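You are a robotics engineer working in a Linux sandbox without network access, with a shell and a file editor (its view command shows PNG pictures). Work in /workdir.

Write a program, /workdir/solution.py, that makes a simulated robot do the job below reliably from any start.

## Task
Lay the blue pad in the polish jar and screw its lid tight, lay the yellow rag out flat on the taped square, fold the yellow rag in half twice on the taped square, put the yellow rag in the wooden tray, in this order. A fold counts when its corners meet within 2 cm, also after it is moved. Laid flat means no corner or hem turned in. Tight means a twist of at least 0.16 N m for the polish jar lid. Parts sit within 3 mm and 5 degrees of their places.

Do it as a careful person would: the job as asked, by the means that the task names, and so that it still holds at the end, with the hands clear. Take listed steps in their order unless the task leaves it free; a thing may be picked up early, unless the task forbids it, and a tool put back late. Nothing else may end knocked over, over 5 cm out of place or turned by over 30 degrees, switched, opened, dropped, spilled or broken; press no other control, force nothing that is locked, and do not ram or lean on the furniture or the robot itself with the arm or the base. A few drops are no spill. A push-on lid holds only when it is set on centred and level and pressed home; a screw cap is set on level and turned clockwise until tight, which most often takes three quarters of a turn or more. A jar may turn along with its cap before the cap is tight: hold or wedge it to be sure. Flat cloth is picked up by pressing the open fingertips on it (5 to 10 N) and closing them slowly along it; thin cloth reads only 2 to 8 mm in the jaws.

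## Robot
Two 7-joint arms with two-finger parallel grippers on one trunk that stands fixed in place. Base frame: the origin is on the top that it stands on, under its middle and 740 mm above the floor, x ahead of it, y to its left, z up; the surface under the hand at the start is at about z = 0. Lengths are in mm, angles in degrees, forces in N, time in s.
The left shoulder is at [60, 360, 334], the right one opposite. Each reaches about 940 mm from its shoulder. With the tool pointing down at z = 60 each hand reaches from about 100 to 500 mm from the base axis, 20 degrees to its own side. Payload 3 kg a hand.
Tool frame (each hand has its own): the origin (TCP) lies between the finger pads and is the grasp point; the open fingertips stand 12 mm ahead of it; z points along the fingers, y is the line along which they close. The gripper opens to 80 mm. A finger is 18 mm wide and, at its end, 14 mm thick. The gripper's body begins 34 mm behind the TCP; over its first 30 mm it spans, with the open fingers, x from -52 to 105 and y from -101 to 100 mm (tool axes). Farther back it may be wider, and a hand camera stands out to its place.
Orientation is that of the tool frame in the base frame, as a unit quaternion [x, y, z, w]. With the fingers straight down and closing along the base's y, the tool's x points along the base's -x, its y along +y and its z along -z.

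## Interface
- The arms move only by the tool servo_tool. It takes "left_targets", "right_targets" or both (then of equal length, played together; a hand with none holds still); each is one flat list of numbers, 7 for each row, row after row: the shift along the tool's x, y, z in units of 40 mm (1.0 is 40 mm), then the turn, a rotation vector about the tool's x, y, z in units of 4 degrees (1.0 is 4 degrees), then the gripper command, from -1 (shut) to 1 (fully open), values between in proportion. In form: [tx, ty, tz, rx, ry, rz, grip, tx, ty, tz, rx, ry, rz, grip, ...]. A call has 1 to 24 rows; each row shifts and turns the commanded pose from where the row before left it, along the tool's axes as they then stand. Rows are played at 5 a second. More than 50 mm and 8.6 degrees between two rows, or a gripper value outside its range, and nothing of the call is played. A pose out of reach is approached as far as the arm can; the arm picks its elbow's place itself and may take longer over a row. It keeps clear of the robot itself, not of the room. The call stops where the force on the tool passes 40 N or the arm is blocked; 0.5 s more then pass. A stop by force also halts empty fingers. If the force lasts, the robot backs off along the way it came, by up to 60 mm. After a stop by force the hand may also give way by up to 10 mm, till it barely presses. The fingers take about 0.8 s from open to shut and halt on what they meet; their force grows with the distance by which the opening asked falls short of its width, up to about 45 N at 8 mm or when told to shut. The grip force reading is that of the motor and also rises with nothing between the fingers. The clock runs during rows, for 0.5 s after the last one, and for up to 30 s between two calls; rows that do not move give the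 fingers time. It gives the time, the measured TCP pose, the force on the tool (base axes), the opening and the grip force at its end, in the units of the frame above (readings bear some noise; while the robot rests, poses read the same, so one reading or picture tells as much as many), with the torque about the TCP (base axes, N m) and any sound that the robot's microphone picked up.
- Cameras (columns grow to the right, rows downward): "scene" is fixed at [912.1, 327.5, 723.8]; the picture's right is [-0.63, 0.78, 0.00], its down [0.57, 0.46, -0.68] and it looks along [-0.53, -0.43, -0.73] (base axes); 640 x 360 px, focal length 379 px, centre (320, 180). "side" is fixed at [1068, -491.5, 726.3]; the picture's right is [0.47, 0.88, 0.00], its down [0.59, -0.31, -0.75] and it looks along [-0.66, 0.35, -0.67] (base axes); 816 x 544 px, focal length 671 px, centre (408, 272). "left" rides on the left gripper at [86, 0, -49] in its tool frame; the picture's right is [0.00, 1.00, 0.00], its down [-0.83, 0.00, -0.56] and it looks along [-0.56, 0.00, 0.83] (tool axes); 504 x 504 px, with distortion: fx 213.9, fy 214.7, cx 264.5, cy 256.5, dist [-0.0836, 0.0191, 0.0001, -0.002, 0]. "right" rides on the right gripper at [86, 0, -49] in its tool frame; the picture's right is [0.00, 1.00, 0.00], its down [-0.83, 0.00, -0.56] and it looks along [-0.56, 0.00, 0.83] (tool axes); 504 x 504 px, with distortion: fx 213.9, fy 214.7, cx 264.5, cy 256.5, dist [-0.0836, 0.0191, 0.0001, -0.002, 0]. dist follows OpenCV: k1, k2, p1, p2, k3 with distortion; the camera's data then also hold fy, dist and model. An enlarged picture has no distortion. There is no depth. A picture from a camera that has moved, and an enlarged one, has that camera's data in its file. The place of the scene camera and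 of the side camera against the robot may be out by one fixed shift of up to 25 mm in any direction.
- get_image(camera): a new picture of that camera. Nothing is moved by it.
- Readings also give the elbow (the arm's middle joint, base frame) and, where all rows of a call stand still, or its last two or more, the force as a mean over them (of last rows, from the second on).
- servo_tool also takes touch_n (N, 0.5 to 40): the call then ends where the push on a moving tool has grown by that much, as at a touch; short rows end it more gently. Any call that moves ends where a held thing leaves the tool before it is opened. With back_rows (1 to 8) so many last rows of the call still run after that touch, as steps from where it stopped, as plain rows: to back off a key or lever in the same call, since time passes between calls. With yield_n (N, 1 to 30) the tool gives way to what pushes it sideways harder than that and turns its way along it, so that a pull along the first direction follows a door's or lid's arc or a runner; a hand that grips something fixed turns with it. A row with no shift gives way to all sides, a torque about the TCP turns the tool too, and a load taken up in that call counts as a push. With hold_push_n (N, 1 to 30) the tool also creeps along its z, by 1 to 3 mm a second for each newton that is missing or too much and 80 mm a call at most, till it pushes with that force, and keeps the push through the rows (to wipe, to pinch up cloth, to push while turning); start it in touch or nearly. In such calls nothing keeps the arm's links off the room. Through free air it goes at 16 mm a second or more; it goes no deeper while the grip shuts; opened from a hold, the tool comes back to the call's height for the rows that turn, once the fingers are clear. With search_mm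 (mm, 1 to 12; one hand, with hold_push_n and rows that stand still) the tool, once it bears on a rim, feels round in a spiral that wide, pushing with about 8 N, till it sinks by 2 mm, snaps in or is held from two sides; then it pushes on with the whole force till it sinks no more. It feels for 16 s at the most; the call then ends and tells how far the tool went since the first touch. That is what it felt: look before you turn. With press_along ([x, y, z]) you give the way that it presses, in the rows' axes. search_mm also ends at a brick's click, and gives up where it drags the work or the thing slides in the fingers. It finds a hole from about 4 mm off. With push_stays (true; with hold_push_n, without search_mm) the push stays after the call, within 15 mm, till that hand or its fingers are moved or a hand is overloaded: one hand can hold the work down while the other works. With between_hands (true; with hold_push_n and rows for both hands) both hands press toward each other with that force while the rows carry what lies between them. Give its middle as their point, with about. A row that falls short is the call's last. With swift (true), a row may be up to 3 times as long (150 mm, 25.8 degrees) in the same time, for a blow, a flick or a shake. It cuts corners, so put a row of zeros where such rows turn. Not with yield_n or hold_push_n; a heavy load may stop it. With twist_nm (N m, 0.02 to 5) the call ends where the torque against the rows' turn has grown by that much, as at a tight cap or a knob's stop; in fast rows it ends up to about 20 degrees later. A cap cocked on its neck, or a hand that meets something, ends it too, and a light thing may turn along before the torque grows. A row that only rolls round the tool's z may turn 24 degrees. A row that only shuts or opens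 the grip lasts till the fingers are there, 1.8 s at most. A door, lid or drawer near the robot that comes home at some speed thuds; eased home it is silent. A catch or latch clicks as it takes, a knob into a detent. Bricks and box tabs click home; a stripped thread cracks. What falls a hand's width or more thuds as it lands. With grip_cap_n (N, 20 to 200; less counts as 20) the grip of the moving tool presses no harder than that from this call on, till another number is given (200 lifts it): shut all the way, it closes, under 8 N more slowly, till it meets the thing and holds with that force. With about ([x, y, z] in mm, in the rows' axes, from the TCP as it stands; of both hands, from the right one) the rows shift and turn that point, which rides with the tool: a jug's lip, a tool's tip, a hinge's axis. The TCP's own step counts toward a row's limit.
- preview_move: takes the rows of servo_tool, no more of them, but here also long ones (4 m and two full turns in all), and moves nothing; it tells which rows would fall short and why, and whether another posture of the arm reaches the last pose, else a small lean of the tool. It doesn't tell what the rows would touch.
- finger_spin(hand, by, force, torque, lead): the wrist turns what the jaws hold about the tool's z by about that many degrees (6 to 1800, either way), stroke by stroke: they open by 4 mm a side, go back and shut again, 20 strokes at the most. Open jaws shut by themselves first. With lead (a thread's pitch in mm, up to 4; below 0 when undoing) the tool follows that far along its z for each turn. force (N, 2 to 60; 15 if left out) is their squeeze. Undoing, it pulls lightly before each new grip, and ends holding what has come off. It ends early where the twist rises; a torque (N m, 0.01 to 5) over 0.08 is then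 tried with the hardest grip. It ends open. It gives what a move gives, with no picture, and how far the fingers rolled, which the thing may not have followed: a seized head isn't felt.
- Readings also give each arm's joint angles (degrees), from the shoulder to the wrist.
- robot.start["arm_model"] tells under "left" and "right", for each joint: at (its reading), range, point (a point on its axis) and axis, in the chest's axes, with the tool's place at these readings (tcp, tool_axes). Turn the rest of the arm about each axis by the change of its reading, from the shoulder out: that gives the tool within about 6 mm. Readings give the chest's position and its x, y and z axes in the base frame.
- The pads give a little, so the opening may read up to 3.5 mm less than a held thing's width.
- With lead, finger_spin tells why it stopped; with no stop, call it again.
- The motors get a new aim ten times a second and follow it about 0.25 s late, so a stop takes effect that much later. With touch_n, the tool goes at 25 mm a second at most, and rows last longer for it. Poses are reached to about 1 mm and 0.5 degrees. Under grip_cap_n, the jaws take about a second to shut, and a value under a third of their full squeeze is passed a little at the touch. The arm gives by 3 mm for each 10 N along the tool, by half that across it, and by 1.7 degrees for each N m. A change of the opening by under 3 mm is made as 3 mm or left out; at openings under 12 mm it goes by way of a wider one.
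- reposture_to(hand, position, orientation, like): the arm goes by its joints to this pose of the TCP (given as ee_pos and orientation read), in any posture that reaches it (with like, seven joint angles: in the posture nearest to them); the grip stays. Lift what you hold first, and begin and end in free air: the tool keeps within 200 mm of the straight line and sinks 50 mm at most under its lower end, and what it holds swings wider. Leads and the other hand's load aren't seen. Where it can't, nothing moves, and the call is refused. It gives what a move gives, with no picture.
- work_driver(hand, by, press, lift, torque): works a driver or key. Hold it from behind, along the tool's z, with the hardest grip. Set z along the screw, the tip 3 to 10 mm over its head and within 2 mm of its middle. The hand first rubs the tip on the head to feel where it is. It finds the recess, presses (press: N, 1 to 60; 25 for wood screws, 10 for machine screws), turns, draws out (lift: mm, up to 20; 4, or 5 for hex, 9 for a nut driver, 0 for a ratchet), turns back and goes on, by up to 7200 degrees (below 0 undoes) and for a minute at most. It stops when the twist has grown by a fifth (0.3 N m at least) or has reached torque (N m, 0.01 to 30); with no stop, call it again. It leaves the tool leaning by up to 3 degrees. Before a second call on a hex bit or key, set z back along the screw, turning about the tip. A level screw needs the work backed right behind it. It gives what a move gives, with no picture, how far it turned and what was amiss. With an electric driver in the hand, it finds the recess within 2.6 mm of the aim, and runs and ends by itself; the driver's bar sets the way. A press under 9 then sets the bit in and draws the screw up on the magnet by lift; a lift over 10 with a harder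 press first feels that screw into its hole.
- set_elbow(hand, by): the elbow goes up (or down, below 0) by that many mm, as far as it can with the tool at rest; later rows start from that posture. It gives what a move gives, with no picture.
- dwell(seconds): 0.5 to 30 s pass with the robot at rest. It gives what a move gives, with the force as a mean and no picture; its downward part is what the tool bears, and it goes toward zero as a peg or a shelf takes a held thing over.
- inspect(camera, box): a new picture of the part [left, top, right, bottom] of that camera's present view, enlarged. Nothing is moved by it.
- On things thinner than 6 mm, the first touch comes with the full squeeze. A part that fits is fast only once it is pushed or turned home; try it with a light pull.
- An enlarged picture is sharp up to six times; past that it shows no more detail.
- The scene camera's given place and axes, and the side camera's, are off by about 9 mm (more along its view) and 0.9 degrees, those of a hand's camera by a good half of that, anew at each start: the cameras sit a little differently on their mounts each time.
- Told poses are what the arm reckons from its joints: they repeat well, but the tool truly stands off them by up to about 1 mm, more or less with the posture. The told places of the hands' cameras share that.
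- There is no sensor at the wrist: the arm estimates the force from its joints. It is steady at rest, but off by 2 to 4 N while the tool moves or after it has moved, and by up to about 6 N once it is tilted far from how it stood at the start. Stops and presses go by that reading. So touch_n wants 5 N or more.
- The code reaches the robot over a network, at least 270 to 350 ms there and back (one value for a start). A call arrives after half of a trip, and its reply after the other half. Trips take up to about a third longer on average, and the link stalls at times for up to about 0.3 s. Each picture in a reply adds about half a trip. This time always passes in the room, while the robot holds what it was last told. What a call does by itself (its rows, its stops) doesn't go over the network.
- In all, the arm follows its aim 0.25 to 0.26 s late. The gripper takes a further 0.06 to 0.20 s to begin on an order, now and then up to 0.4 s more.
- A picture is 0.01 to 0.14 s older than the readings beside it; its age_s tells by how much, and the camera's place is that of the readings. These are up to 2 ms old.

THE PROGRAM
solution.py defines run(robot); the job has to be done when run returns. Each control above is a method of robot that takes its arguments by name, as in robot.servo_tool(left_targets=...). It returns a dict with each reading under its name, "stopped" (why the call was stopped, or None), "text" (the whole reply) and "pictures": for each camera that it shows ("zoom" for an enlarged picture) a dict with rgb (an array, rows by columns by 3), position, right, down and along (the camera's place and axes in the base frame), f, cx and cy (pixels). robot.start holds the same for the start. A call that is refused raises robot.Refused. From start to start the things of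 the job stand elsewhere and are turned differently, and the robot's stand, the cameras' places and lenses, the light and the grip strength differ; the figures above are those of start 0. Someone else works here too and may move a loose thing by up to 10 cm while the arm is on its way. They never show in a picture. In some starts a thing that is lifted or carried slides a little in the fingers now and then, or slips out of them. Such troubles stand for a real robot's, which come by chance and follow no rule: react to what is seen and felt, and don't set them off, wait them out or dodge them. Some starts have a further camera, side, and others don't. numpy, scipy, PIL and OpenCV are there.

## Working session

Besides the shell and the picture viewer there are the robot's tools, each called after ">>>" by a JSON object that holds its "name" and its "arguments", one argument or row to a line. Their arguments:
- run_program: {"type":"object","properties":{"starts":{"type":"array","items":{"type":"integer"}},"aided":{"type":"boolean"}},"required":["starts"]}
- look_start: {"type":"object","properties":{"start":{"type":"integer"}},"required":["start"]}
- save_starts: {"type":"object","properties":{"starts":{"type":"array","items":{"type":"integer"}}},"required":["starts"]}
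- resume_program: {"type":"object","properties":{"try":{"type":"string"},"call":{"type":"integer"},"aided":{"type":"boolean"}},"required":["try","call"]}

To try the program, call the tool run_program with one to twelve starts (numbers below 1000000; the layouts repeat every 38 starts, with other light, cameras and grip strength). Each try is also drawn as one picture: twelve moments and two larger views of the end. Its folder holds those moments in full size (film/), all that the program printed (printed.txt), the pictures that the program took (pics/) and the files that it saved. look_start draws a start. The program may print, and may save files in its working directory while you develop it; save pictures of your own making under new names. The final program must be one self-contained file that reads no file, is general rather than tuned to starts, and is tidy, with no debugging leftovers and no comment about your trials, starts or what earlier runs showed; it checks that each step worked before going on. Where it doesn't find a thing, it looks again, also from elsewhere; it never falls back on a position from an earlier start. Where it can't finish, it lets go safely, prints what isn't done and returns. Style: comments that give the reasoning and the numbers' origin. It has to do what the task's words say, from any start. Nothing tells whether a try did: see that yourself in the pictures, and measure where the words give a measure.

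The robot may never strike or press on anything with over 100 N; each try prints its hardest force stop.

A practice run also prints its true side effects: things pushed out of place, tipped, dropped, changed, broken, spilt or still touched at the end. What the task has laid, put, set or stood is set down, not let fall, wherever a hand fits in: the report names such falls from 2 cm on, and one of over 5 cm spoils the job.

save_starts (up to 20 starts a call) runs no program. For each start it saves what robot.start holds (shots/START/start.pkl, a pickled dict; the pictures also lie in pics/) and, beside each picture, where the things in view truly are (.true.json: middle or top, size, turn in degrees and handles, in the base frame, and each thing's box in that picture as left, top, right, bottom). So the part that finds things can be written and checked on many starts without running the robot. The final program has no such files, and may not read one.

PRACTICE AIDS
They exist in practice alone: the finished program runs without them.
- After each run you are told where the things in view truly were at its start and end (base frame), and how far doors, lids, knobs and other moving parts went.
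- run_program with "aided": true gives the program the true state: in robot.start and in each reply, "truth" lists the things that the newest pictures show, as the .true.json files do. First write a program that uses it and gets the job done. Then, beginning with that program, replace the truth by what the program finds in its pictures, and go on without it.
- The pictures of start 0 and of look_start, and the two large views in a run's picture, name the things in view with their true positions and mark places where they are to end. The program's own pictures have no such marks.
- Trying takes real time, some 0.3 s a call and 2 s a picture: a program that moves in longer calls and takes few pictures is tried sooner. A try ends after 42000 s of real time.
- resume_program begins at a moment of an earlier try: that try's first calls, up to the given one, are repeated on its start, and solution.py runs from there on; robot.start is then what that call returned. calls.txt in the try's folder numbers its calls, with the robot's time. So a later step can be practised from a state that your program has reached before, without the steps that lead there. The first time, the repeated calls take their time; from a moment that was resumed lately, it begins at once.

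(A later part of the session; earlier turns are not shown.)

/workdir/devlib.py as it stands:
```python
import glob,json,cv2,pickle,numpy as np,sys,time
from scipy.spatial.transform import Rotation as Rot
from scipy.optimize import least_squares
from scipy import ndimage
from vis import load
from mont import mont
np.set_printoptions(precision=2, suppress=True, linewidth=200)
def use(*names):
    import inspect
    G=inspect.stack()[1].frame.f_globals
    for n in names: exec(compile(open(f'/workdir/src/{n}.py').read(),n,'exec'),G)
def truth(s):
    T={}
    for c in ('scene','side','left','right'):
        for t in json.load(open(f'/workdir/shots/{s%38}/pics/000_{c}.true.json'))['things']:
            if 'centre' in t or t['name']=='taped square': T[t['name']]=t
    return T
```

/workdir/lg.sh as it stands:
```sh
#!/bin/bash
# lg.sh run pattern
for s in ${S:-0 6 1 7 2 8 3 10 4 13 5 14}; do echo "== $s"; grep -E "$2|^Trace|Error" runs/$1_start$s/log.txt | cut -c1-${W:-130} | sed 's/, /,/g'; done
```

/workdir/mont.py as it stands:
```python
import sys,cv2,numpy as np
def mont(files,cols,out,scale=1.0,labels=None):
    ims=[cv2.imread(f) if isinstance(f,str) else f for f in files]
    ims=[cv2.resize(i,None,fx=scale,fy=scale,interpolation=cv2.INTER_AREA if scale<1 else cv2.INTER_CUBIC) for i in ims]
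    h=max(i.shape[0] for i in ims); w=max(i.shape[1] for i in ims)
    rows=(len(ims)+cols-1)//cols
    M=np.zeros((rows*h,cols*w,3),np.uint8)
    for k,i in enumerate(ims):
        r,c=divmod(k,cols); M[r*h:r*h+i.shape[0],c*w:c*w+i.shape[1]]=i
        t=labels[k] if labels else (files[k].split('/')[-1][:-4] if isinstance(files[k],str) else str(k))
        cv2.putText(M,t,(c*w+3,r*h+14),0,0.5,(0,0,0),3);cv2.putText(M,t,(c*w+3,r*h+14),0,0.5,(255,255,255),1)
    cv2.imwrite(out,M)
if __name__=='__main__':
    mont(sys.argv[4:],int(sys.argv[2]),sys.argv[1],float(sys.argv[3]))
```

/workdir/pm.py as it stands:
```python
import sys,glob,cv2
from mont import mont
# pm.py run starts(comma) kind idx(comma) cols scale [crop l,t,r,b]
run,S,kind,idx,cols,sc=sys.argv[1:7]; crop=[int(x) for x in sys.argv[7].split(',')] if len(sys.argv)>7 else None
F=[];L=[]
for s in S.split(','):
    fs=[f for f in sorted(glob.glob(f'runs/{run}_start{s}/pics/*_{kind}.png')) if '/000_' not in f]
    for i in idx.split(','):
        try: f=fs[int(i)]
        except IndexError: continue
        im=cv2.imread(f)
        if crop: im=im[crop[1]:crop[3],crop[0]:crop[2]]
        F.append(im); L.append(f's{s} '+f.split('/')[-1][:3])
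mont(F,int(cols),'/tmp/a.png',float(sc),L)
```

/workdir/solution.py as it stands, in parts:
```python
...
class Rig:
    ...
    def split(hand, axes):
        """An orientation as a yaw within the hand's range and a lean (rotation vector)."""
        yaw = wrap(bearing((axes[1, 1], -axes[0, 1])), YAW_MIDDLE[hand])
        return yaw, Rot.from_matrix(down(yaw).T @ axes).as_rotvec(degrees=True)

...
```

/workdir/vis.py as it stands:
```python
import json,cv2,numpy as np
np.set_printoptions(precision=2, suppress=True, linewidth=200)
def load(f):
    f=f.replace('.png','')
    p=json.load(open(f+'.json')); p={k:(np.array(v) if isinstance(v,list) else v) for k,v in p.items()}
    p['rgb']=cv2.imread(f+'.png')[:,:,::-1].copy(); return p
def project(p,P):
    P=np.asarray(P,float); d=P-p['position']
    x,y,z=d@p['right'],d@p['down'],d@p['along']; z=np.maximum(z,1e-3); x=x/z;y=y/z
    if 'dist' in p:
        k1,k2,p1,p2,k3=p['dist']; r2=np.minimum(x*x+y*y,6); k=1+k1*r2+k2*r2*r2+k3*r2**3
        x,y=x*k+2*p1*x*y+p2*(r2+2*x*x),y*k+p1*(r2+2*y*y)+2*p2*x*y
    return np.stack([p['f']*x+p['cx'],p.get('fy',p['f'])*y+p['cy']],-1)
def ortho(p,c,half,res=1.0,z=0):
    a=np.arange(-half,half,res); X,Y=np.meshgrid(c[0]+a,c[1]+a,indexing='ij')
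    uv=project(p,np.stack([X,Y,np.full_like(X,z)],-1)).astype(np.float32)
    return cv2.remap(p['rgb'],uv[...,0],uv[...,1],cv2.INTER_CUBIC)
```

View /workdir/start0/pics/000_side.png

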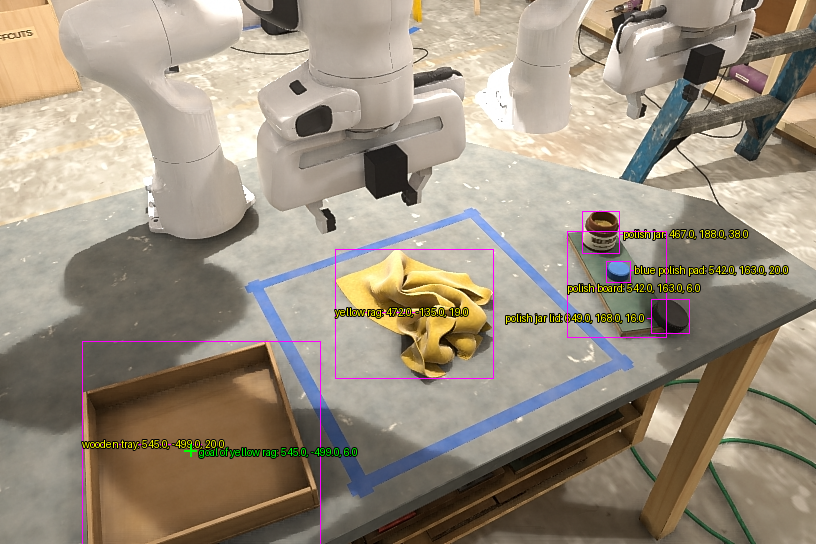

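```bash
cd /workdir && S="0 1 2 3 4 5 6 9" W=175 ./lg.sh 035 "." | head -150; cat runs/035_start0/printed.txt | head -30; head -c 1500 runs/035_start0/calls.txt
```

```text
== 0
VAR zr=28 slack=2 w1=56 inset=9 pull=32 ins=28 zt=80
SEEN t15 [[68,63],[-148,28],[-141,-84],[97,-56]] sides [219,112,240,122] bulge [58,4,14,12] A33.2
  true [[99,-26,1],[66,55,1],[16,99,24],[-146,-86,2]] sides[70,246,252,87] top 62 open 0.29
  tips [([-141,-84],50,107),([15,100],-158,107),([98,-54],147,111),([68,63],-126,115),([88,13],-176,123),([-149,26],-18,127),([-54,99],-64,141)]
  grips [([0,93],-158),([-130,-70],50)]
   pick l w2.8 r w2.2
    cut 39 stopped in row 24 (left hand): the force on the tool changed by as much as was asked; the commanded pose now l
  taut 293 [-1. -4. -0.] [0. 1. 0.] 2.8 2.2
  laid 2.8 2.0
SEEN t54 [[156,162],[-194,157],[-185,-163],[170,-167]] sides [350,320,355,329] bulge [6,5,3,8] A115.6
  true [[169,-169,1],[157,164,1],[-189,152,29],[-190,-160,6]] sides[347,313,359,333] top 29 open 0.93
smooth
    cut 61 stopped in row 24 (right hand): the force on the tool passed its limit at 40 N (the readings are from after th
SEEN t65 [[158,160],[-196,162],[-202,-159],[167,-170]] sides [354,321,369,330] bulge [4,5,3,8] A119.7
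  true [[169,-169,1],[158,164,1],[-200,164,4],[-205,-163,1]] sides[358,327,374,333] top 14 open 0.97
smooth
SEEN t78 [[158,161],[-192,165],[-197,-161],[167,-170]] sides [350,326,364,331] bulge [4,2,3,8] A119.7
  true [[170,-169,1],[158,163,1],[-197,167,3],[-201,-164,1]] sides[355,331,371,332] top 15 open 0.96
   pick l w2.4 r w0.0
   pick r w2.4
  hang1 half far[12,-27] near[2,-35] z[28,32,37,24] top 194 
SEEN t121 [[182,67],[-191,63],[-186,-99],[184,-97]] sides [373,162,370,164] bulge [2,7,7,2] A63.1
  true half far[12,-9] near[6,-19] z[3,1,1,1] top 19
  crease [-4. 55.] hem [ -1. -84.] yaw 90.3 formula[-5,64][-6,-75]
  G wc3.4 | seed w3.4 31/31 f-10 n6 sk5 | guide 65/62 f-9 n8 sk3 | w4.2 87/84 f-8 n7 sk-4
  hang2 u[16,0,0,-3] v[-11,0,-3,-22] max 24 z[39,35,33,46] top 227 
SEEN t157 [[106,111],[-86,91],[-68,-69],[115,-58]] sides [193,161,183,169] bulge [11,10,4,3] A33.5
  true u[11,0,-6,3] v[-17,0,-9,-26] max 26 z[1,1,1,1] top 29
  tray [  66. -358.] -6.0 0.82 ('[65,-358]',-7.0)
  P3 w3.8 u[9,0,-4,6] v[-17,0,-8,-26] max 26 z[1,2,2,1] top 38 
  TRAY u[2,0,-2,-3] v[-13,0,-5,-13] max 13 z[7,8,10,9] top 32 [-74,-72]
== 1
VAR zr=45 slack=2 w1=52 inset=9 pull=32 ins=28 zt=80
SEEN t14 [[65,65],[-150,27],[-142,-84],[96,-56]] sides [218,111,240,125] bulge [56,5,14,12] A32.9
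  true [[98,-26,1],[65,55,1],[15,99,24],[-147,-85,2]] sides[70,246,252,87] top 62 open 0.29
  tips [([15,101],-155,102),([-142,-84],50,107),([65,65],-116,108),([97,-54],149,110),([-151,25],-16,118),([87,12],-177,121),([-53,99],-64,142)]
  grips [([0,93],-155),([-131,-70],50)]
   pick l w3.6 r w2.4
    cut 41 stopped in row 7 (left hand): the force on the tool changed by as much as was asked; the commanded pose now li
  taut 310 [ 0. -7. -1.] [-0.  8.  1.] 2.8 2.4
  laid 2.8 2.4
SEEN t56 [[170,162],[-192,153],[-176,-168],[181,-165]] sides [362,321,357,327] bulge [8,6,2,6] A120.1
  true [[182,-168,1],[171,165,1],[-196,156,1],[-183,-161,1]] sides[367,317,365,333] top 19 open 0.96
smooth
SEEN t68 [[173,155],[-187,169],[-198,-157],[172,-170]] sides [360,326,370,325] bulge [6,2,6,5] A122.6
  true [[174,-172,1],[172,160,1],[-192,172,1],[-203,-159,1]] sides[364,331,377,332] top 7 open 0.99
smooth
    cut 75 stopped in row 24 (right hand): the force on the tool passed its limit at 40 N (the readings are from after th
SEEN t79 [[173,155],[-187,169],[-200,-156],[171,-171]] sides [360,325,371,326] bulge [6,3,6,4] A122.5
  true [[173,-172,1],[172,160,1],[-193,172,1],[-204,-159,1]] sides[365,331,377,332] top 7 open 0.99
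   pick l w3.2 r w3.2
  hang1 half far[11,-26] near[4,-11] z[25,28,27,25] top 191 
SEEN t111 [[185,62],[-188,64],[-186,-96],[182,-101]] sides [373,160,368,163] bulge [4,3,7,2] A62.8
  true half far[8,-5] near[3,-8] z[3,1,1,1] top 14
  crease [-2. 54.] hem [ -2. -84.] yaw 89.2 formula[-3,59][-4,-80]
  G wc6.4 | seed w6.4 25/26 f-8 n3 sk0 | guide 55/54 f-7 n4 sk0 | w4.8 82/80 f-6 n4 sk-3
  hang2 u[15,0,-1,-7] v[-5,0,-5,-10] max 22 z[33,33,31,37] top 222 
SEEN t150 [[104,108],[-84,101],[-77,-61],[112,-60]] sides [188,162,189,168] bulge [3,2,5,4] A32.6
  true u[7,0,-3,0] v[-8,0,-5,-10] max 10 z[1,1,2,5] top 17
  tray [   0. -368.] 12.0 0.81 ('[-2,-367]',12.0)
  P3 w4.8 u[6,0,-3,0] v[-9,0,-5,-10] max 11 z[1,1,2,6] top 35 
  TRAY u[1,0,-3,-2] v[-7,0,-3,-6] max 7 z[7,8,9,11] top 24 [-76,-69]
== 2
VAR zr=60 slack=2 w1=56 inset=7 pull=32 ins=28 zt=80
SEEN t14 [[70,62],[-150,27],[-142,-84],[95,-57]] sides [223,111,239,122] bulge [59,4,15,13] A33.0
  true [[98,-28,1],[65,53,1],[16,97,24],[-147,-86,2]] sides[70,246,252,87] top 62 open 0.29
  tips [([15,100],-156,102),([70,62],-130,107),([-142,-84],51,109),([97,-53],152,113),([-150,27],-20,123),([86,14],-176,126),([-53,99],-65,144)]
  grips [([0,93],-156),([-131,-70],51)]
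   pick l w3.1 r w2.3
    cut 39 stopped in row 24 (right hand): the force on the tool changed by as much as was asked; the commanded pose now 
  taut 295 [-1. -4.  1.] [-2.  7. -1.] 3.1 2.3
  laid 3.5 2.3
SEEN t53 [[170,168],[-193,146],[-180,-166],[184,-158]] sides [364,312,364,326] bulge [15,4,3,5] A120.8
  true [[187,-162,1],[170,169,1],[-196,159,1],[-186,-167,1]] sides[366,326,373,331] top 11 open 0.98
smooth
    cut 60 stopped in row 24 (right hand): the force on the tool passed its limit at 40 N (the readings are from after th
SEEN t64 [[168,169],[-193,150],[-182,-166],[184,-158]] sides [361,316,366,327] bulge [12,3,2,6] A121.5
  true [[187,-162,1],[170,169,1],[-194,163,1],[-188,-167,1]] sides[364,330,375,331] top 9 open 0.99
smooth
    cut 71 stopped in row 24 (right hand): the force on the tool passed its limit at 40 N (the readings are from after th
SEEN t74 [[168,170],[-193,151],[-182,-168],[184,-158]] sides [361,319,366,328] bulge [12,3,2,6] A122.0
  true [[187,-162,1],[170,169,1],[-195,164,1],[-188,-169,1]] sides[365,333,375,331] top 9 open 0.99
   pick l w2.3 r w2.3
  hang1 half far[10,-29] near[3,-3] z[24,29,26,24] top 192 
SEEN t102 [[186,67],[-189,63],[-182,-100],[185,-96]] sides [375,163,367,163] bulge [5,4,6,3] A63.0
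  true half far[6,-10] near[1,-7] z[2,1,1,1] top 14
  crease [-1. 59.] hem [  1. -82.] yaw 90.6 formula[-3,60][-2,-79]
  G wc3.1 | seed w3.1 28/28 f-5 n1 sk2 | guide 60/59 f-4 n1 sk1 | w5.5 80/77 f-3 n2 sk-1
  hang2 u[16,0,-2,-3] v[-11,0,-7,-12] max 19 z[36,34,32,38] top 224 
SEEN t136 [[105,109],[-85,102],[-76,-62],[111,-60]] sides [190,164,187,169] bulge [3,4,4,3] A32.9
  true u[9,0,-4,-1] v[-13,0,-7,-13] max 15 z[1,1,1,2] top 22
  tray [  -8. -352.] 0.0 0.87 ('[-9,-352]',0.0)
  P3 w4.3 u[8,0,-5,-3] v[-14,0,-8,-13] max 16 z[1,1,1,2] top 36 
  TRAY u[2,0,-4,-5] v[-10,0,-6,-8] max 10 z[7,8,9,11] top 26 [-74,-75]
== 3
VAR zr=28 slack=2 w1=52 inset=7 pull=36 ins=28 zt=80
SEEN t14 [[67,62],[-150,27],[-142,-83],[95,-56]] sides [220,110,239,121] bulge [58,4,14,13] A32.7
  true [[98,-28,1],[65,53,1],[15,97,24],[-147,-87,2]] sides[70,246,252,87] top 62 open 0.29
  tips [([13,99],-158,105),([96,-54],149,109),([67,62],-128,111),([-142,-83],50,113),([-150,27],-19,121),([85,12],-176,128),([-53,99],-65,142)]
  grips [([-2,92],-158),([-131,-69],50)]
   pick l w3.3 r w2.1
    cut 50 stopped in row 5 (right hand): the force on the tool changed by as much as was asked; the commanded pose now l
  taut 308 [-0. -4. -1.] [-1.  4. -2.] 3.0 2.1
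  laid 3.0 2.1
SEEN t64 [[154,174],[-190,160],[-183,-155],[174,-153]] sides [344,315,357,328] bulge [5,3,2,6] A115.3
  true [[175,-157,1],[155,176,1],[-179,155,36],[-186,-153,4]] sides[336,310,361,334] top 36 open 0.93
smooth
    cut 71 stopped in row 24 (right hand): the force on the tool passed its limit at 40 N (the readings are from after th
SEEN t74 [[154,174],[-201,159],[-195,-153],[174,-153]] sides [355,312,369,328] bulge [6,5,3,7] A119.0
  true [[175,-157,1],[155,176,1],[-187,162,30],[-202,-156,1]] sides[344,320,377,334] top 30 open 0.97
smooth
    cut 81 stopped in row 24 (right hand): the force on the tool passed its limit at 40 N (the readings are from after th
SEEN t85 [[156,173],[-180,178],[-199,-152],[172,-155]] sides [336,331,371,328] bulge [8,16,5,7] A120.1
  true [[174,-157,1],[155,176,1],[-201,174,5],[-204,-157,1]] sides[356,331,378,334] top 12 open 0.98
   pick l w2.4 r w2.7
  hang1 half far[11,-30] near[5,-29] z[23,28,29,24] top 191 
SEEN t119 [[180,68],[-187,64],[-183,-98],[185,-95]] sides [367,162,368,163] bulge [3,7,8,3] A62.4
  true half far[11,-5] near[5,-9] z[3,1,1,1] top 16
  crease [-3. 57.] hem [  1. -83.] yaw 90.5 formula[-3,61][-4,-78]
  G wc3.3 | seed w3.3 26/28 f-10 n4 sk3 | guide 65/64 f-9 n6 sk1 | w4.5 84/84 f-9 n5 sk-5
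  hang2 u[13,0,-1,-5] v[-9,0,-5,-15] max 19 z[37,33,32,42] top 224 
SEEN t157 [[104,111],[-85,99],[-71,-66],[114,-58]] sides [189,166,185,169] bulge [4,7,3,2] A33.1
  true u[11,0,-3,3] v[-13,0,-9,-18] max 18 z[1,1,1,3] top 20
  tray [  44. -364.] 1.5 0.80 ('[43,-364]',2.0)
  P3 w4.2 u[9,0,-3,2] v[-14,0,-8,-17] max 17 z[1,1,1,3] top 38 
  TRAY u[2,0,-3,70] v[-10,0,-6,-10] max 74 z[7,8,9,24] top 50 [-76,-72]
== 4
VAR zr=45 slack=2 w1=56 inset=9 pull=36 ins=33 zt=80
SEEN t14 [[68,63],[-150,27],[-142,-84],[96,-56]] sides [221,111,240,122] bulge [58,3,14,13] A32.9
  true [[99,-26,1],[66,55,1],[16,99,24],[-146,-85,2]] sides[70,246,252,87] top 62 open 0.29
  tips [([16,98],-164,103),([-142,-84],49,109),([68,63],-127,110),([97,-54],149,112),([-150,27],-20,125),([86,13],-176,128),([-54,99],-64,142)]
  grips [([0,93],-164),([-130,-71],49)]
   pick l w3.7 r w2.0
    cut 45 stopped in row 6 (left hand): the force on the tool changed by as much as was asked; the commanded pose now li
  taut 304 [-1. -7. -0.] [-0.  6. -1.] 3.7 2.0
  laid 3.7 2.0
SEEN t61 [[163,169],[-202,162],[-181,-160],[177,-158]] sides [365,323,358,327] bulge [7,6,3,5] A120.0
  true [[179,-159,1],[164,173,1],[-195,162,27],[-186,-154,1]] sides[360,317,365,332] top 27 open 0.95
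smooth
SEEN t74 [[161,165],[-204,161],[-198,-160],[173,-162]] sides [365,321,371,327] bulge [8,7,7,6] A123.3
  true [[175,-164,1],[164,168,1],[-205,169,5],[-201,-161,1]] sides[369,330,376,332] top 6 open 1.00
smooth
    cut 80 stopped in row 24 (right hand): the force on the tool passed its limit at 40 N (the readings are from after th
SEEN t84 [[162,165],[-204,169],[-201,-160],[173,-163]] sides [366,329,374,328] bulge [5,8,6,5] A123.4
  true [[175,-164,1],[164,168,1],[-204,171,3],[-203,-161,1]] sides[368,332,378,332] top 6 open 1.00
   pick l w2.7 r w2.4
  hang1 half far[9,-29] near[4,-4] z[24,28,25,24] top 191 
SEEN t118 [[186,64],[-185,65],[-187,-96],[185,-99]] sides [371,161,372,163] bulge [3,2,8,3] A62.6
  true half far[6,-8] near[4,-4] z[2,1,1,2] top 13
1 2.0 s servo_tool
2 2.4 s get_image
3 2.9 s get_image
4 6.1 s servo_tool
5 6.5 s get_image
6 7.0 s get_image
7 10.0 s servo_tool
8 10.4 s get_image
9 10.9 s get_image
10 15.1 s servo_tool
11 15.6 s get_image
12 19.5 s servo_tool
13 20.8 s servo_tool
14 27.6 s servo_tool
15 29.1 s servo_tool
16 33.8 s servo_tool
17 39.7 s servo_tool
18 45.3 s servo_tool
19 48.2 s servo_tool
20 51.4 s servo_tool
21 54.0 s servo_tool
22 54.4 s get_image
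23 61.3 s servo_tool
24 65.5 s servo_tool
25 65.8 s get_image
26 71.8 s servo_tool
27 74.3 s servo_tool
28 78.4 s servo_tool
29 78.8 s get_image
30 83.2 s servo_tool
31 84.6 s servo_tool
32 95.3 s servo_tool
33 97.1 s servo_tool
34 103.5 s servo_tool
35 105.2 s servo_tool
36 109.2 s servo_tool
37 109.6 s get_image
38 113.4 s servo_tool
39 116.8 s servo_tool
40 121.0 s servo_tool
41 121.4 s get_image
42 124.8 s servo_tool
43 126.4 s servo_tool
44 132.5 s servo_tool
45 134.6 s servo_tool
46 134.9 s get_image
47 137.7 s servo_tool
48 138.1 s get_image
49 140.5 s servo_tool
50 140.9 s get_image
51 144.7 s servo_tool
52 145.0 s get_image
53 151.3 s servo_tool
54 154.4 s servo_tool
55 157.1 s servo_tool
56 157.4 s get_image
57 160.8 s servo_tool
58 161.2 s get_image
59 164.4 s servo_tool
60 166.4 s servo_tool
61 166.8 s get_image
62 167.3 s inspect
63 169.0 s servo_tool
64 171.5 s servo_tool
65 176.2 s servo_tool
66 177.7 s servo_tool
67 178.0 s get_image
68 184.7 s servo_tool
69 187.5 s servo_tool
70 189.8 s servo_tool
71 192.7 s servo_tool
72 193.0 
```

View /workdir/runs/035_start0/film.png

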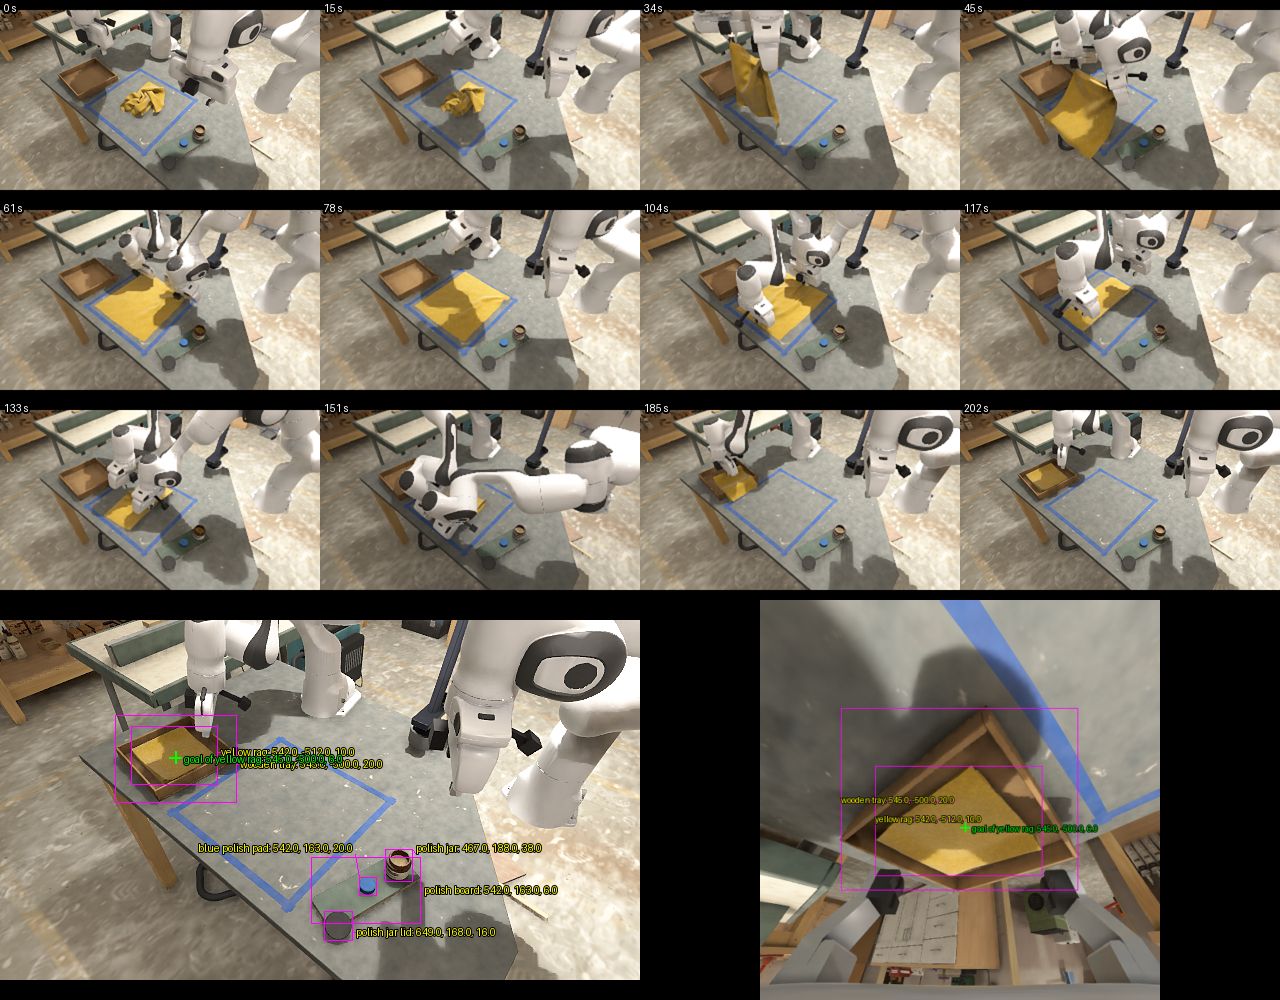

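```bash
cd /workdir && S="0 2 7 16" W=150 ./lg.sh 036 "VAR|set on|searched|stroke|regrip|twist|cut|clear|air"; cat runs/036_start0/printed.txt | head -20
```

```text
== 0
VAR squeeze=27 off=0 push=20
  set on t109 [-10.3,330.4,78.5] F[-1,0,4] M-0.07 w52.6 g45 jar[-11,331,37] y161 t0 pad[0,1,16] y12 t0 lid[1,0,32] y-63 t3
  searched t126 [-10.6,329.9,73.8] F[-1,-1,8] M0.10 w52.6 g44 jar[-11,331,37] y164 t0 pad[0,2,16] y14 t0 lid[0,0,27] y-67 t0
  stroke t133 [-8.9,329.1,69.5] F[0,1,20] M-0.03 w52.6 g44 jar[-10,330,37] y162 t0 pad[0,2,16] y14 t0 lid[0,0,24] y-9 t0
  regrip t142 [-10.6,330.3,70.4] F[-1,0,0] M0.10 w52.0 g45 
  stroke t148 [-8.8,328.9,67.8] F[-2,-1,20] M0.16 w52.0 g44 jar[-9,330,37] y-13 t0 pad[0,-3,16] y14 t0 lid[0,-1,22] y-137 t0
  twist 0.50 t159 [-8.9,329.1,69.5] F[-2,-1,22] M0.28 w52.4 g44 jar[-9,329,37] y-48 t0 pad[-1,-2,16] y15 t0 lid[0,0,22] y-138 t0
    cut 161 stopped in row 3 (left hand): the torque grew by the amount asked; the commanded pose is now the measured one
  twist 0.12 t161 [-8.5,329.5,69.7] F[-1,0,5] M0.12 w52.4 g44 
    cut 164 stopped in row 6 (left hand): the torque grew by the amount asked; the commanded pose is now the measured one
  twist 0.16 t164 [-6.1,328.0,69.7] F[0,-1,1] M0.07 w52.4 g44 
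    cut 165 stopped in row 3 (left hand): the torque grew by the amount asked; the commanded pose is now the measured one
  twist 0.20 t165 [-2.8,326.7,69.8] F[0,-1,3] M0.17 w52.4 g44 
  twist 0.25 t168 [-0.2,324.9,69.4] F[1,-4,22] M0.19 w52.4 g44 
  twist 0.30 t172 [-1.5,324.6,69.6] F[-2,-4,22] M0.25 w52.4 g44 
  twist 0.40 t174 [-2.1,324.9,69.5] F[-2,-4,22] M0.11 w52.4 g44 jar[-2,325,37] y172 t0 pad[-1,2,16] y14 t0 lid[0,0,23] y-139 t1
  clear t179 [-11.6,330.7,140.3] F[0,0,2] M0.01 w66.2 g0 jar[-4,326,38] y172 t0 pad[-1,3,15] y14 t0 lid[0,0,22] y-139 t0
  air 0.08 t199 [-11.3,330.8,141.5] F[-1,0,0] M0.10 w66.2 g0 
  air 0.12 t202 [-11.3,330.2,141.6] F[0,-1,0] M0.08 w66.2 g0 
  air 0.16 t205 [-11.4,330.1,141.4] F[-1,-1,0] M0.08 w66.2 g0 
== 2
VAR squeeze=27 off=2 push=28
  set on t105 [-16.6,312.6,76.1] F[-3,0,10] M0.12 w52.6 g29 jar[-18,314,37] y174 t0 pad[-1,-1,16] y1 t0 lid[1,-2,32] y161 t4
  searched t122 [-22.7,312.1,71.6] F[-2,-1,9] M-0.01 w52.3 g29 jar[-22,312,38] y179 t1 pad[-1,-1,15] y1 t1 lid[0,0,27] y156 t1
  stroke t131 [-22.4,308.6,63.7] F[-1,-5,31] M0.08 w52.3 g29 jar[-21,308,38] y107 t3 pad[-2,1,16] y1 t3 lid[-1,0,25] y-76 t3
  regrip t139 [-19.6,312.9,68.5] F[-2,-1,1] M0.07 w52.6 g29 
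  stroke t146 [-17.1,310.7,62.9] F[-1,-1,30] M0.26 w52.6 g30 jar[-15,307,37] y4 t0 pad[0,3,16] y1 t0 lid[-1,0,22] y81 t0
  twist 0.50 t158 [-15.0,311.0,66.5] F[-2,-1,30] M0.24 w52.3 g29 jar[-18,310,37] y-28 t0 pad[1,2,16] y1 t0 lid[0,0,22] y80 t0
    cut 160 stopped in row 2 (left hand): the torque grew by the amount asked; the commanded pose is now the measured one
  twist 0.12 t160 [-15.0,311.2,67.0] F[-1,-1,0] M-0.03 w52.3 g29 
    cut 161 stopped in row 2 (left hand): the torque grew by the amount asked; the commanded pose is now the measured one
  twist 0.16 t161 [-14.6,311.1,66.8] F[0,0,2] M0.04 w52.3 g29 
    cut 163 stopped in row 3 (left hand): the torque grew by the amount asked; the commanded pose is now the measured one
  twist 0.20 t163 [-11.5,309.8,66.8] F[-4,2,6] M0.17 w52.3 g29 
  twist 0.25 t167 [-7.9,307.7,66.1] F[-1,-1,27] M0.17 w52.3 g29 
    cut 169 stopped in row 4 (left hand): the torque grew by the amount asked; the commanded pose is now the measured one
  twist 0.30 t169 [-7.4,307.8,66.2] F[-2,1,8] M0.15 w52.3 g29 
  twist 0.40 t171 [-4.5,305.3,65.7] F[-2,-1,27] M0.31 w52.3 g29 jar[-5,309,37] y-121 t0 pad[2,-2,16] y1 t0 lid[0,0,22] y80 t0
  clear t176 [-19.7,313.3,140.1] F[0,0,0] M0.03 w66.3 g0 jar[-7,309,38] y-121 t0 pad[2,-1,15] y1 t0 lid[0,0,22] y80 t0
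  air 0.08 t201 [-19.3,313.9,140.2] F[-3,0,1] M0.13 w66.3 g0 
  air 0.12 t203 [-19.4,314.0,139.8] F[-1,1,0] M0.10 w66.3 g0 
  air 0.16 t206 [-19.5,313.6,139.9] F[0,0,1] M0.06 w66.3 g0 
== 7
VAR squeeze=24 off=2 push=20
  set on t107 [-44.4,318.4,73.1] F[0,0,0] M-0.03 w52.6 g21 jar[-45,318,38] y179 t0 pad[-1,1,15] y-10 t0 lid[0,0,28] y69 t4
  stroke t114 [-43.0,318.2,65.0] F[-1,2,21] M0.08 w52.4 g21 jar[-43,318,37] y176 t0 pad[-1,0,16] y-10 t0 lid[0,0,24] y125 t0
  regrip t123 [-46.5,317.8,67.6] F[0,1,-1] M0.03 w53.1 g21 
  stroke t130 [-44.8,316.2,63.3] F[-2,0,20] M0.09 w53.1 g21 jar[-45,317,37] y9 t0 pad[1,-1,16] y-10 t0 lid[0,0,22] y-12 t0
  twist 0.50 t141 [-42.7,316.4,66.9] F[-2,1,21] M0.12 w52.4 g22 jar[-43,316,37] y-26 t0 pad[1,-1,16] y-10 t0 lid[0,0,22] y-12 t0
    cut 143 stopped in row 2 (left hand): the torque grew by the amount asked; the commanded pose is now the measured one
  twist 0.12 t143 [-43.0,316.2,67.1] F[0,1,-1] M0.00 w52.2 g21 
    cut 144 stopped in row 3 (left hand): the torque grew by the amount asked; the commanded pose is now the measured one
  twist 0.16 t144 [-41.7,316.1,67.2] F[-1,0,-1] M-0.10 w52.4 g21 
    cut 146 stopped in row 3 (left hand): the torque grew by the amount asked; the commanded pose is now the measured one
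  twist 0.20 t146 [-39.7,314.9,67.1] F[-2,1,4] M0.03 w52.4 g21 
    cut 148 stopped in row 5 (left hand): the torque grew by the amount asked; the commanded pose is now the measured one
  twist 0.25 t148 [-37.7,313.8,65.6] F[0,1,0] M-0.14 w52.4 g21 
    cut 150 stopped in row 4 (left hand): the torque grew by the amount asked; the commanded pose is now the measured one
  twist 0.30 t150 [-35.2,313.6,65.7] F[-1,0,1] M0.06 w52.4 g22 
  twist 0.40 t153 [-32.1,312.0,64.8] F[2,0,19] M0.27 w52.4 g22 jar[-32,312,37] y-97 t0 pad[-1,-1,16] y-10 t0 lid[0,0,22] y-12 t0
  clear t157 [-46.4,317.1,139.6] F[0,1,-2] M0.03 w66.4 g0 jar[-33,312,38] y-97 t0 pad[-1,-1,15] y-11 t0 lid[0,0,22] y-13 t0
  air 0.08 t183 [-45.5,317.5,138.3] F[-1,1,-1] M0.10 w66.4 g0 
  air 0.12 t186 [-45.2,317.6,138.1] F[-1,1,-1] M-0.03 w66.4 g0 
  air 0.16 t189 [-45.4,317.7,138.3] F[0,1,-2] M-0.06 w66.4 g0 
== 16
VAR squeeze=24 off=0 push=20
  set on t109 [-1.1,299.9,77.1] F[1,0,-1] M0.07 w52.1 g21 jar[-2,298,38] y176 t0 pad[-1,-1,15] y3 t0 lid[0,0,29] y46 t1
  searched t127 [-0.5,298.1,74.4] F[1,2,6] M0.08 w52.1 g22 jar[-1,297,38] y-172 t1 pad[-2,-1,15] y2 t1 lid[0,0,26] y33 t1
  stroke t133 [1.2,297.6,70.9] F[4,1,18] M0.07 w52.1 g22 jar[2,296,38] y-179 t1 pad[-2,-1,15] y2 t1 lid[-1,0,23] y96 t1
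  regrip t141 [-2.3,298.7,71.2] F[0,0,-1] M-0.11 w52.8 g21 
    cut 150 stopped in row 21 (left hand): the torque grew by the amount asked; the commanded pose is now the measured one
  stroke t150 [0.7,297.9,69.9] F[0,1,0] M0.01 w52.8 g21 jar[3,297,38] y66 t0 pad[1,3,15] y1 t0 lid[0,0,22] y-29 t0
  twist 0.50 t161 [2.3,297.0,66.5] F[1,0,20] M0.26 w52.4 g21 jar[3,297,37] y33 t0 pad[2,2,16] y1 t0 lid[0,0,22] y-29 t0
    cut 163 stopped in row 2 (left hand): the torque grew by the amount asked; the commanded pose is now the measured one
  twist 0.12 t163 [2.6,297.2,66.8] F[-1,0,3] M0.13 w52.4 g22 
    cut 165 stopped in row 5 (left hand): the torque grew by the amount asked; the commanded pose is now the measured one
  twist 0.16 t165 [5.1,295.3,64.6] F[-1,-1,2] M0.17 w52.4 g20 
  twist 0.20 t167 [8.0,294.1,64.2] F[2,-1,19] M0.02 w52.4 g21 
    cut 171 stopped in row 8 (left hand): the torque grew by the amount asked; the commanded pose is now the measured one
  twist 0.25 t171 [7.4,293.3,63.9] F[-1,0,1] M0.16 w52.4 g20 
  twist 0.30 t175 [10.0,291.4,63.3] F[0,-2,20] M0.18 w52.4 g20 
  twist 0.40 t178 [9.7,291.8,62.9] F[0,-1,20] M0.28 w52.4 g20 jar[9,290,37] y-115 t0 pad[-1,-3,16] y1 t0 lid[0,0,22] y-31 t0
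  clear t183 [-2.0,298.7,140.2] F[1,-1,0] M-0.04 w66.1 g0 jar[8,291,38] y-115 t0 pad[0,-2,15] y-1 t0 lid[0,0,22] y-31 t0
  air 0.08 t202 [-1.7,298.6,140.6] F[1,0,-1] M0.07 w66.1 g0 
  air 0.12 t205 [-1.5,298.4,140.8] F[0,-1,-1] M-0.01 w66.1 g0 
  air 0.16 t208 [-2.1,299.0,140.7] F[1,0,-1] M-0.02 w66.1 g0 
```

```bash
cd /workdir && for r in 029 030 031 032 033 034 035; do echo "#### $r"; for d in runs/${r}_start*; do if grep -q TRAY $d/log.txt; then echo "$(basename $d | cut -d_ -f2) $(grep -E '^VAR' $d/log.txt | cut -c4-70) | $(grep -E 'P3' $d/log.txt | sed 's/.*max/max/' | cut -c1-7) |$(grep TRAY $d/log.txt | cut -c7-80)"; fi; done; done
```

```text
#### 029
#### 030
start0  h 20 d 30 zc 20 |    P3 d
   P3 h
P3 [[41 |[-104,-48],[-113,-45],[-113,-58],[-85,-88]] [7.0, 23.0, 30.0, 9.0] 35.0 [1
start10  h 45 d 60 zc 28 |    P3 d
   P3 h
P3 [[43 |[-114,-36],[-157,49],[-152,13],[-103,-14]] [41.0, 1.0, 27.0, 38.0] 62.0 [1
start13  h 30 d 100 zc 28 |    P3 d
   P3 h
P3 [[40 |[-113,-63],[-101,-61],[-105,-62],[-78,-88]] [14.0, 12.0, 13.0, 11.0] 43.0 
start3  h 45 d 60 zc 20 |    P3 d
   P3 h
P3 [[39 |[-74,-25],[-72,-107],[-96,-70],[-78,-72]] [7.0, 17.0, 19.0, 30.0] 43.0 [82
start4  h 30 d 100 zc 20 |    P3 d
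   P3 h
P3 [[44 |[-113,-79],[-111,-87],[-65,-114],[-39,-106]] [13.0, 19.0, 27.0, 12.0] 54.0
start6  h 20 d 30 zc 28 |    P3 d
   P3 h
P3 [[41 |[-113,-51],[-110,-47],[-113,-35],[-91,-59]] [7.0, 9.0, 19.0, 12.0] 42.0 [5
#### 031
start0  0 mode 0 |    P3 d
   P3 h
max 22 | u[35,0,-17,81] v[-82,0,63,-55] max 157 [[-113,-91],[-148,-9],[-165,54],[-
start1  1 mode 0 |    P3 d
   P3 h
max 60 | u[13,0,8,25] v[-7,0,-8,-53] max 60 [[-311,133],[-324,139],[-317,132],[-29
start10  0 mode 3 |    P3 d
   P3 h
max 59 | u[-3,0,-48,-40] v[3,0,28,1] max 55 [[-57,-79],[-54,-82],[-102,-54],[-94,-
start13  1 mode 3 |    P3 d
   P3 h
max 40 | u[19,0,-1,35] v[1,0,-16,-28] max 46 [[-87,-64],[-106,-65],[-107,-82],[-71
start14  2 mode 3 |    P3 d
   P3 h
max 12 | u[1,0,-3,-7] v[13,0,-5,68] max 73 [[-72,-94],[-73,-107],[-76,-112],[-80,-
start2  2 mode 0 |    P3 d
   P3 h
max 61 | u[-5,0,-4,22] v[-3,0,27,7] max 32 [[-91,-74],[-86,-71],[-90,-44],[-64,-64
start3  0 mode 1 |    P3 d
   P3 h
max 25 | u[-31,0,-10,11] v[-67,0,10,25] max 103 [[-99,-88],[-68,-21],[-77,-10],[-5
start4  1 mode 1 |    P3 d
   P3 h
max 53 | u[-2,0,9,27] v[-11,0,-3,-47] max 54 [[-333,-17],[-331,-6],[-321,-9],[-304
start5  2 mode 1 |    P3 d
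   P3 h
max 29 | u[4,0,-6,21] v[-17,0,9,-11] max 34 [[-85,-85],[-89,-67],[-94,-58],[-67,-7
start6  0 mode 2 |    P3 d
   P3 h
max 73 | u[-7,0,-17,5] v[2,0,41,-5] max 51 [[-79,-46],[-72,-48],[-90,-8],[-67,-53]
start7  1 mode 2 |    P3 d
   P3 h
max 27 | u[25,0,5,31] v[-3,0,-12,-8] max 34 [[-53,-77],[-78,-74],[-74,-86],[-47,-8
#### 032
start0  0 ci 153 slide 0 ins 36 zt 70 |    P3 d
   P3 h
max 19 | u[1,0,-4,-4] v[-10,0,-6,-5] max 10 [[-79,-73]] [7.0, 9.0, 10.0, 14.0]
start1  1 ci 153 slide 1 ins 36 zt 70 |    P3 d
   P3 h
max 46 | u[29,0,0,32] v[-37,0,-8,-38] max 49 [[-114,-45]] [7.0, 16.0, 25.0, 13.0]
start13  1 ci 159 slide 0 ins 48 zt 100 |    P3 d
   P3 h
max 39 | u[17,0,-3,27] v[-25,0,-9,-17] max 33 [[-95,-62]] [7.0, 7.0, 7.0, 14.0]
start14  2 ci 159 slide 1 ins 48 zt 100 |    P3 d
   P3 h
max 37 | u[0,0,-1,2] v[-4,0,-12,-13] max 14 [[-75,-60]] [7.0, 9.0, 12.0, 14.0]
start2  2 ci 153 slide 0 ins 36 zt 100 |    P3 d
   P3 h
max 32 | u[2,0,-4,31] v[-15,0,-7,-14] max 35 [[-84,-41]] [7.0, 9.0, 10.0, 13.0]
start3  0 ci 159 slide 1 ins 36 zt 100 |    P3 d
   P3 h
max 44 | u[0,0,1,27] v[-15,0,-13,-28] max 38 [[-81,-67]] [7.0, 9.0, 8.0, 10.0]
start4  1 ci 159 slide 0 ins 36 zt 70 |    P3 d
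   P3 h
max 43 | u[-2,0,-4,24] v[-11,0,-13,-31] max 39 [[-88,-51]] [7.0, 9.0, 8.0, 10.0]
start5  2 ci 159 slide 1 ins 36 zt 70 |    P3 d
   P3 h
max 57 | u[-7,0,216,221] v[-1,0,-15,3] max 228 [[-104,-66]] [39.0, 32.0, 25.0, 48.
start6  0 ci 153 slide 0 ins 48 zt 100 |    P3 d
   P3 h
max 19 | u[6,0,-2,-1] v[-9,0,-11,-10] max 12 [[-92,-65]] [7.0, 8.0, 8.0, 15.0]
start7  1 ci 153 slide 1 ins 48 zt 100 |    P3 d
   P3 h
max 60 | u[46,0,4,242] v[-9,0,-10,27] max 244 [[-136,-107]] [45.0, 32.0, 35.0, 7.0
start8  2 ci 153 slide 0 ins 48 zt 70 |    P3 d
   P3 h
max 28 | u[-12,0,-6,15] v[1,0,15,3] max 28 [[-68,-80]] [7.0, 9.0, 10.0, 16.0]
#### 033
start1  1 inset 9 ins 40 zt 100 |    P3 d
   P3 h
max 31 | u[-4,0,-1,-2] v[-9,0,-29,-30] max 31 [[-67,-44]] [7.0, 9.0, 7.0, 16.0]
start6  0 inset 9 ins 48 zt 70 |    P3 d
   P3 h
max 21 | u[4,0,-3,-1] v[-13,0,-12,-7] max 13 [[-88,-75]] [7.0, 9.0, 12.0, 13.0]
#### 034
start0  0 w1 48 sh 0 wc 48 bias 0 |    P3 d
   P3 h
max 26 | u[0,0,0,17] v[-3,0,-6,-14] max 22 [[-87,-69]] [7.0, 9.0, 10.0, 15.0]
start13  2 w1 56 sh -3 wc 56 bias -3 |    P3 d
   P3 h
max 41 | u[1,0,-3,46] v[-4,0,-6,-7] max 49 [[-89,-61]] [7.0, 8.0, 9.0, 12.0]
start3  3 w1 48 sh 0 wc 56 bias 0 |    P3 d
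   P3 h
max 17 | u[-3,0,-1,23] v[-8,0,-6,-17] max 29 [[-93,-67]] [7.0, 9.0, 10.0, 15.0]
start4  0 w1 48 sh -3 wc 48 bias 3 |    P3 d
   P3 h
max 17 | u[6,0,-2,-2] v[-11,0,-7,-5] max 12 [[-88,-75]] [7.0, 9.0, 15.0, 16.0]
start6  2 w1 56 sh 0 wc 56 bias 3 |    P3 d
   P3 h
max 34 | u[-2,0,-1,24] v[0,0,-10,-11] max 28 [[-85,-78]] [7.0, 9.0, 9.0, 11.0]
start7  3 w1 56 sh -3 wc 56 bias 3 |    P3 d
   P3 h
max 15 | u[-5,0,-2,20] v[-5,0,-6,-18] max 28 [[-91,-62]] [7.0, 9.0, 10.0, 13.0]
start8  0 w1 56 sh 3 wc 48 bias -3 |    P3 d
   P3 h
max 13 | u[-4,0,-3,16] v[-6,0,-3,-10] max 21 [[-88,-68]] [7.0, 9.0, 10.0, 15.0]
#### 035
start0  zr=28 slack=2 w1=56 inset=9 pull=32 ins=28 zt=80 | max 26  | u[2,0,-2,-3] v[-13,0,-5,-13] max 13 z[7,8,10,9] top 32 [-74,-72]
start1  zr=45 slack=2 w1=52 inset=9 pull=32 ins=28 zt=80 | max 11  | u[1,0,-3,-2] v[-7,0,-3,-6] max 7 z[7,8,9,11] top 24 [-76,-69]
start12  zr=60 slack=6 w1=52 inset=7 pull=36 ins=28 zt=80 |   P3 w2 | [[-12,-400,7],[69,-265,7],[-108,-187,1],[-76,-216,1]] sides[193,43,195,15
start2  zr=60 slack=2 w1=56 inset=7 pull=32 ins=28 zt=80 | max 16  | u[2,0,-4,-5] v[-10,0,-6,-8] max 10 z[7,8,9,11] top 26 [-74,-75]
start3  zr=28 slack=2 w1=52 inset=7 pull=36 ins=28 zt=80 | max 17  | u[2,0,-3,70] v[-10,0,-6,-10] max 74 z[7,8,9,24] top 50 [-76,-72]
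start4  zr=45 slack=2 w1=56 inset=9 pull=36 ins=33 zt=80 | max 18  | u[5,0,-4,-2] v[-11,0,-7,-7] max 11 z[7,9,11,12] top 25 [-79,-74]
start5  zr=60 slack=2 w1=52 inset=9 pull=36 ins=33 zt=80 | max 17  | u[1,0,-3,70] v[-9,0,-5,-7] max 73 z[7,8,10,21] top 50 [-76,-74]
start6  zr=28 slack=6 w1=56 inset=7 pull=32 ins=33 zt=80 | max 23  | u[3,0,-3,-4] v[-10,0,-6,-10] max 10 z[7,8,9,11] top 26 [-80,-73]
start8  zr=60 slack=6 w1=56 inset=9 pull=32 ins=28 zt=80 |   P3 w1 | [[139,-417,7],[142,-282,34],[-110,-147,4],[-90,-191,1]] sides[288,48,322,
start9  zr=28 slack=6 w1=52 inset=9 pull=36 ins=28 zt=80 | max 15  | u[2,0,-4,-3] v[-8,0,-5,-7] max 10 z[7,10,14,16] top 23 [-76,-69]
```

```bash
cd /workdir && for d in runs/035_start{3,5,6,9}; do ls $d/pics/*zoom.png | tail -1; done; python pm.py 035 3,5,6,9 right -2 4 0.75
```

```text
runs/035_start3/pics/098_zoom.png
runs/035_start5/pics/098_zoom.png
runs/035_start6/pics/096_zoom.png
runs/035_start9/pics/096_zoom.png
```

View /tmp/a.png

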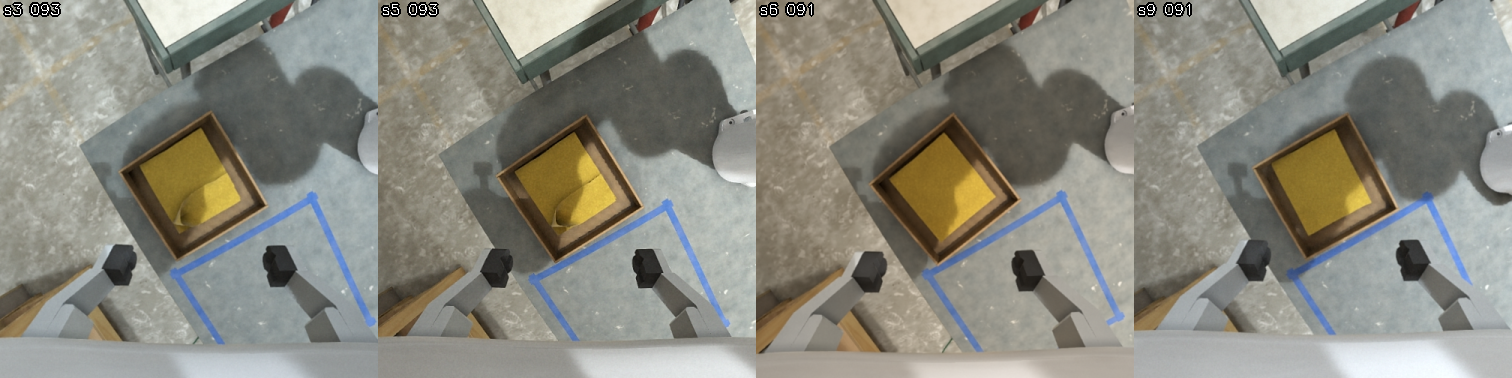

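```bash
cd /workdir && cat > /tmp/cl.py <<'E'
import sys; sys.path.insert(0,'/workdir')
from devlib import *
run=sys.argv[1]; n=int(sys.argv[2]); S=[int(s) for s in sys.argv[3].split(',')]
ims=[];L=[]
for s in S:
    d=np.load(f'/workdir/runs/{run}_start{s}/close{n}.npz'); im=d['img'][:,:,::-1].copy(); c=d['c']
    im=np.clip((im.astype(float)-30)*1.4,0,255).astype('u1')
    for i,p in enumerate(d['C']):
        q=((p[:2]-c+70)*4).astype(int); cv2.circle(im,(int(q[1]),int(q[0])),2,(0,0,255),-1); cv2.putText(im,str(i),(int(q[1])+4,int(q[0])),0,.5,(255,0,0),1)
    ims.append(im[180:500,180:500].copy()); L.append(str(s))
mont(ims,4,'/tmp/a.png',1.0,L)
E
python /tmp/cl.py 035 0 0,1,2,3,4,5,6,9; sed -n '/def put_away/,/^$/p' runs/034_start0/solution.py | tail -12; grep -n "def leg(d" -A9 runs/034_start0/solution.py
```

```text
(no output)
```

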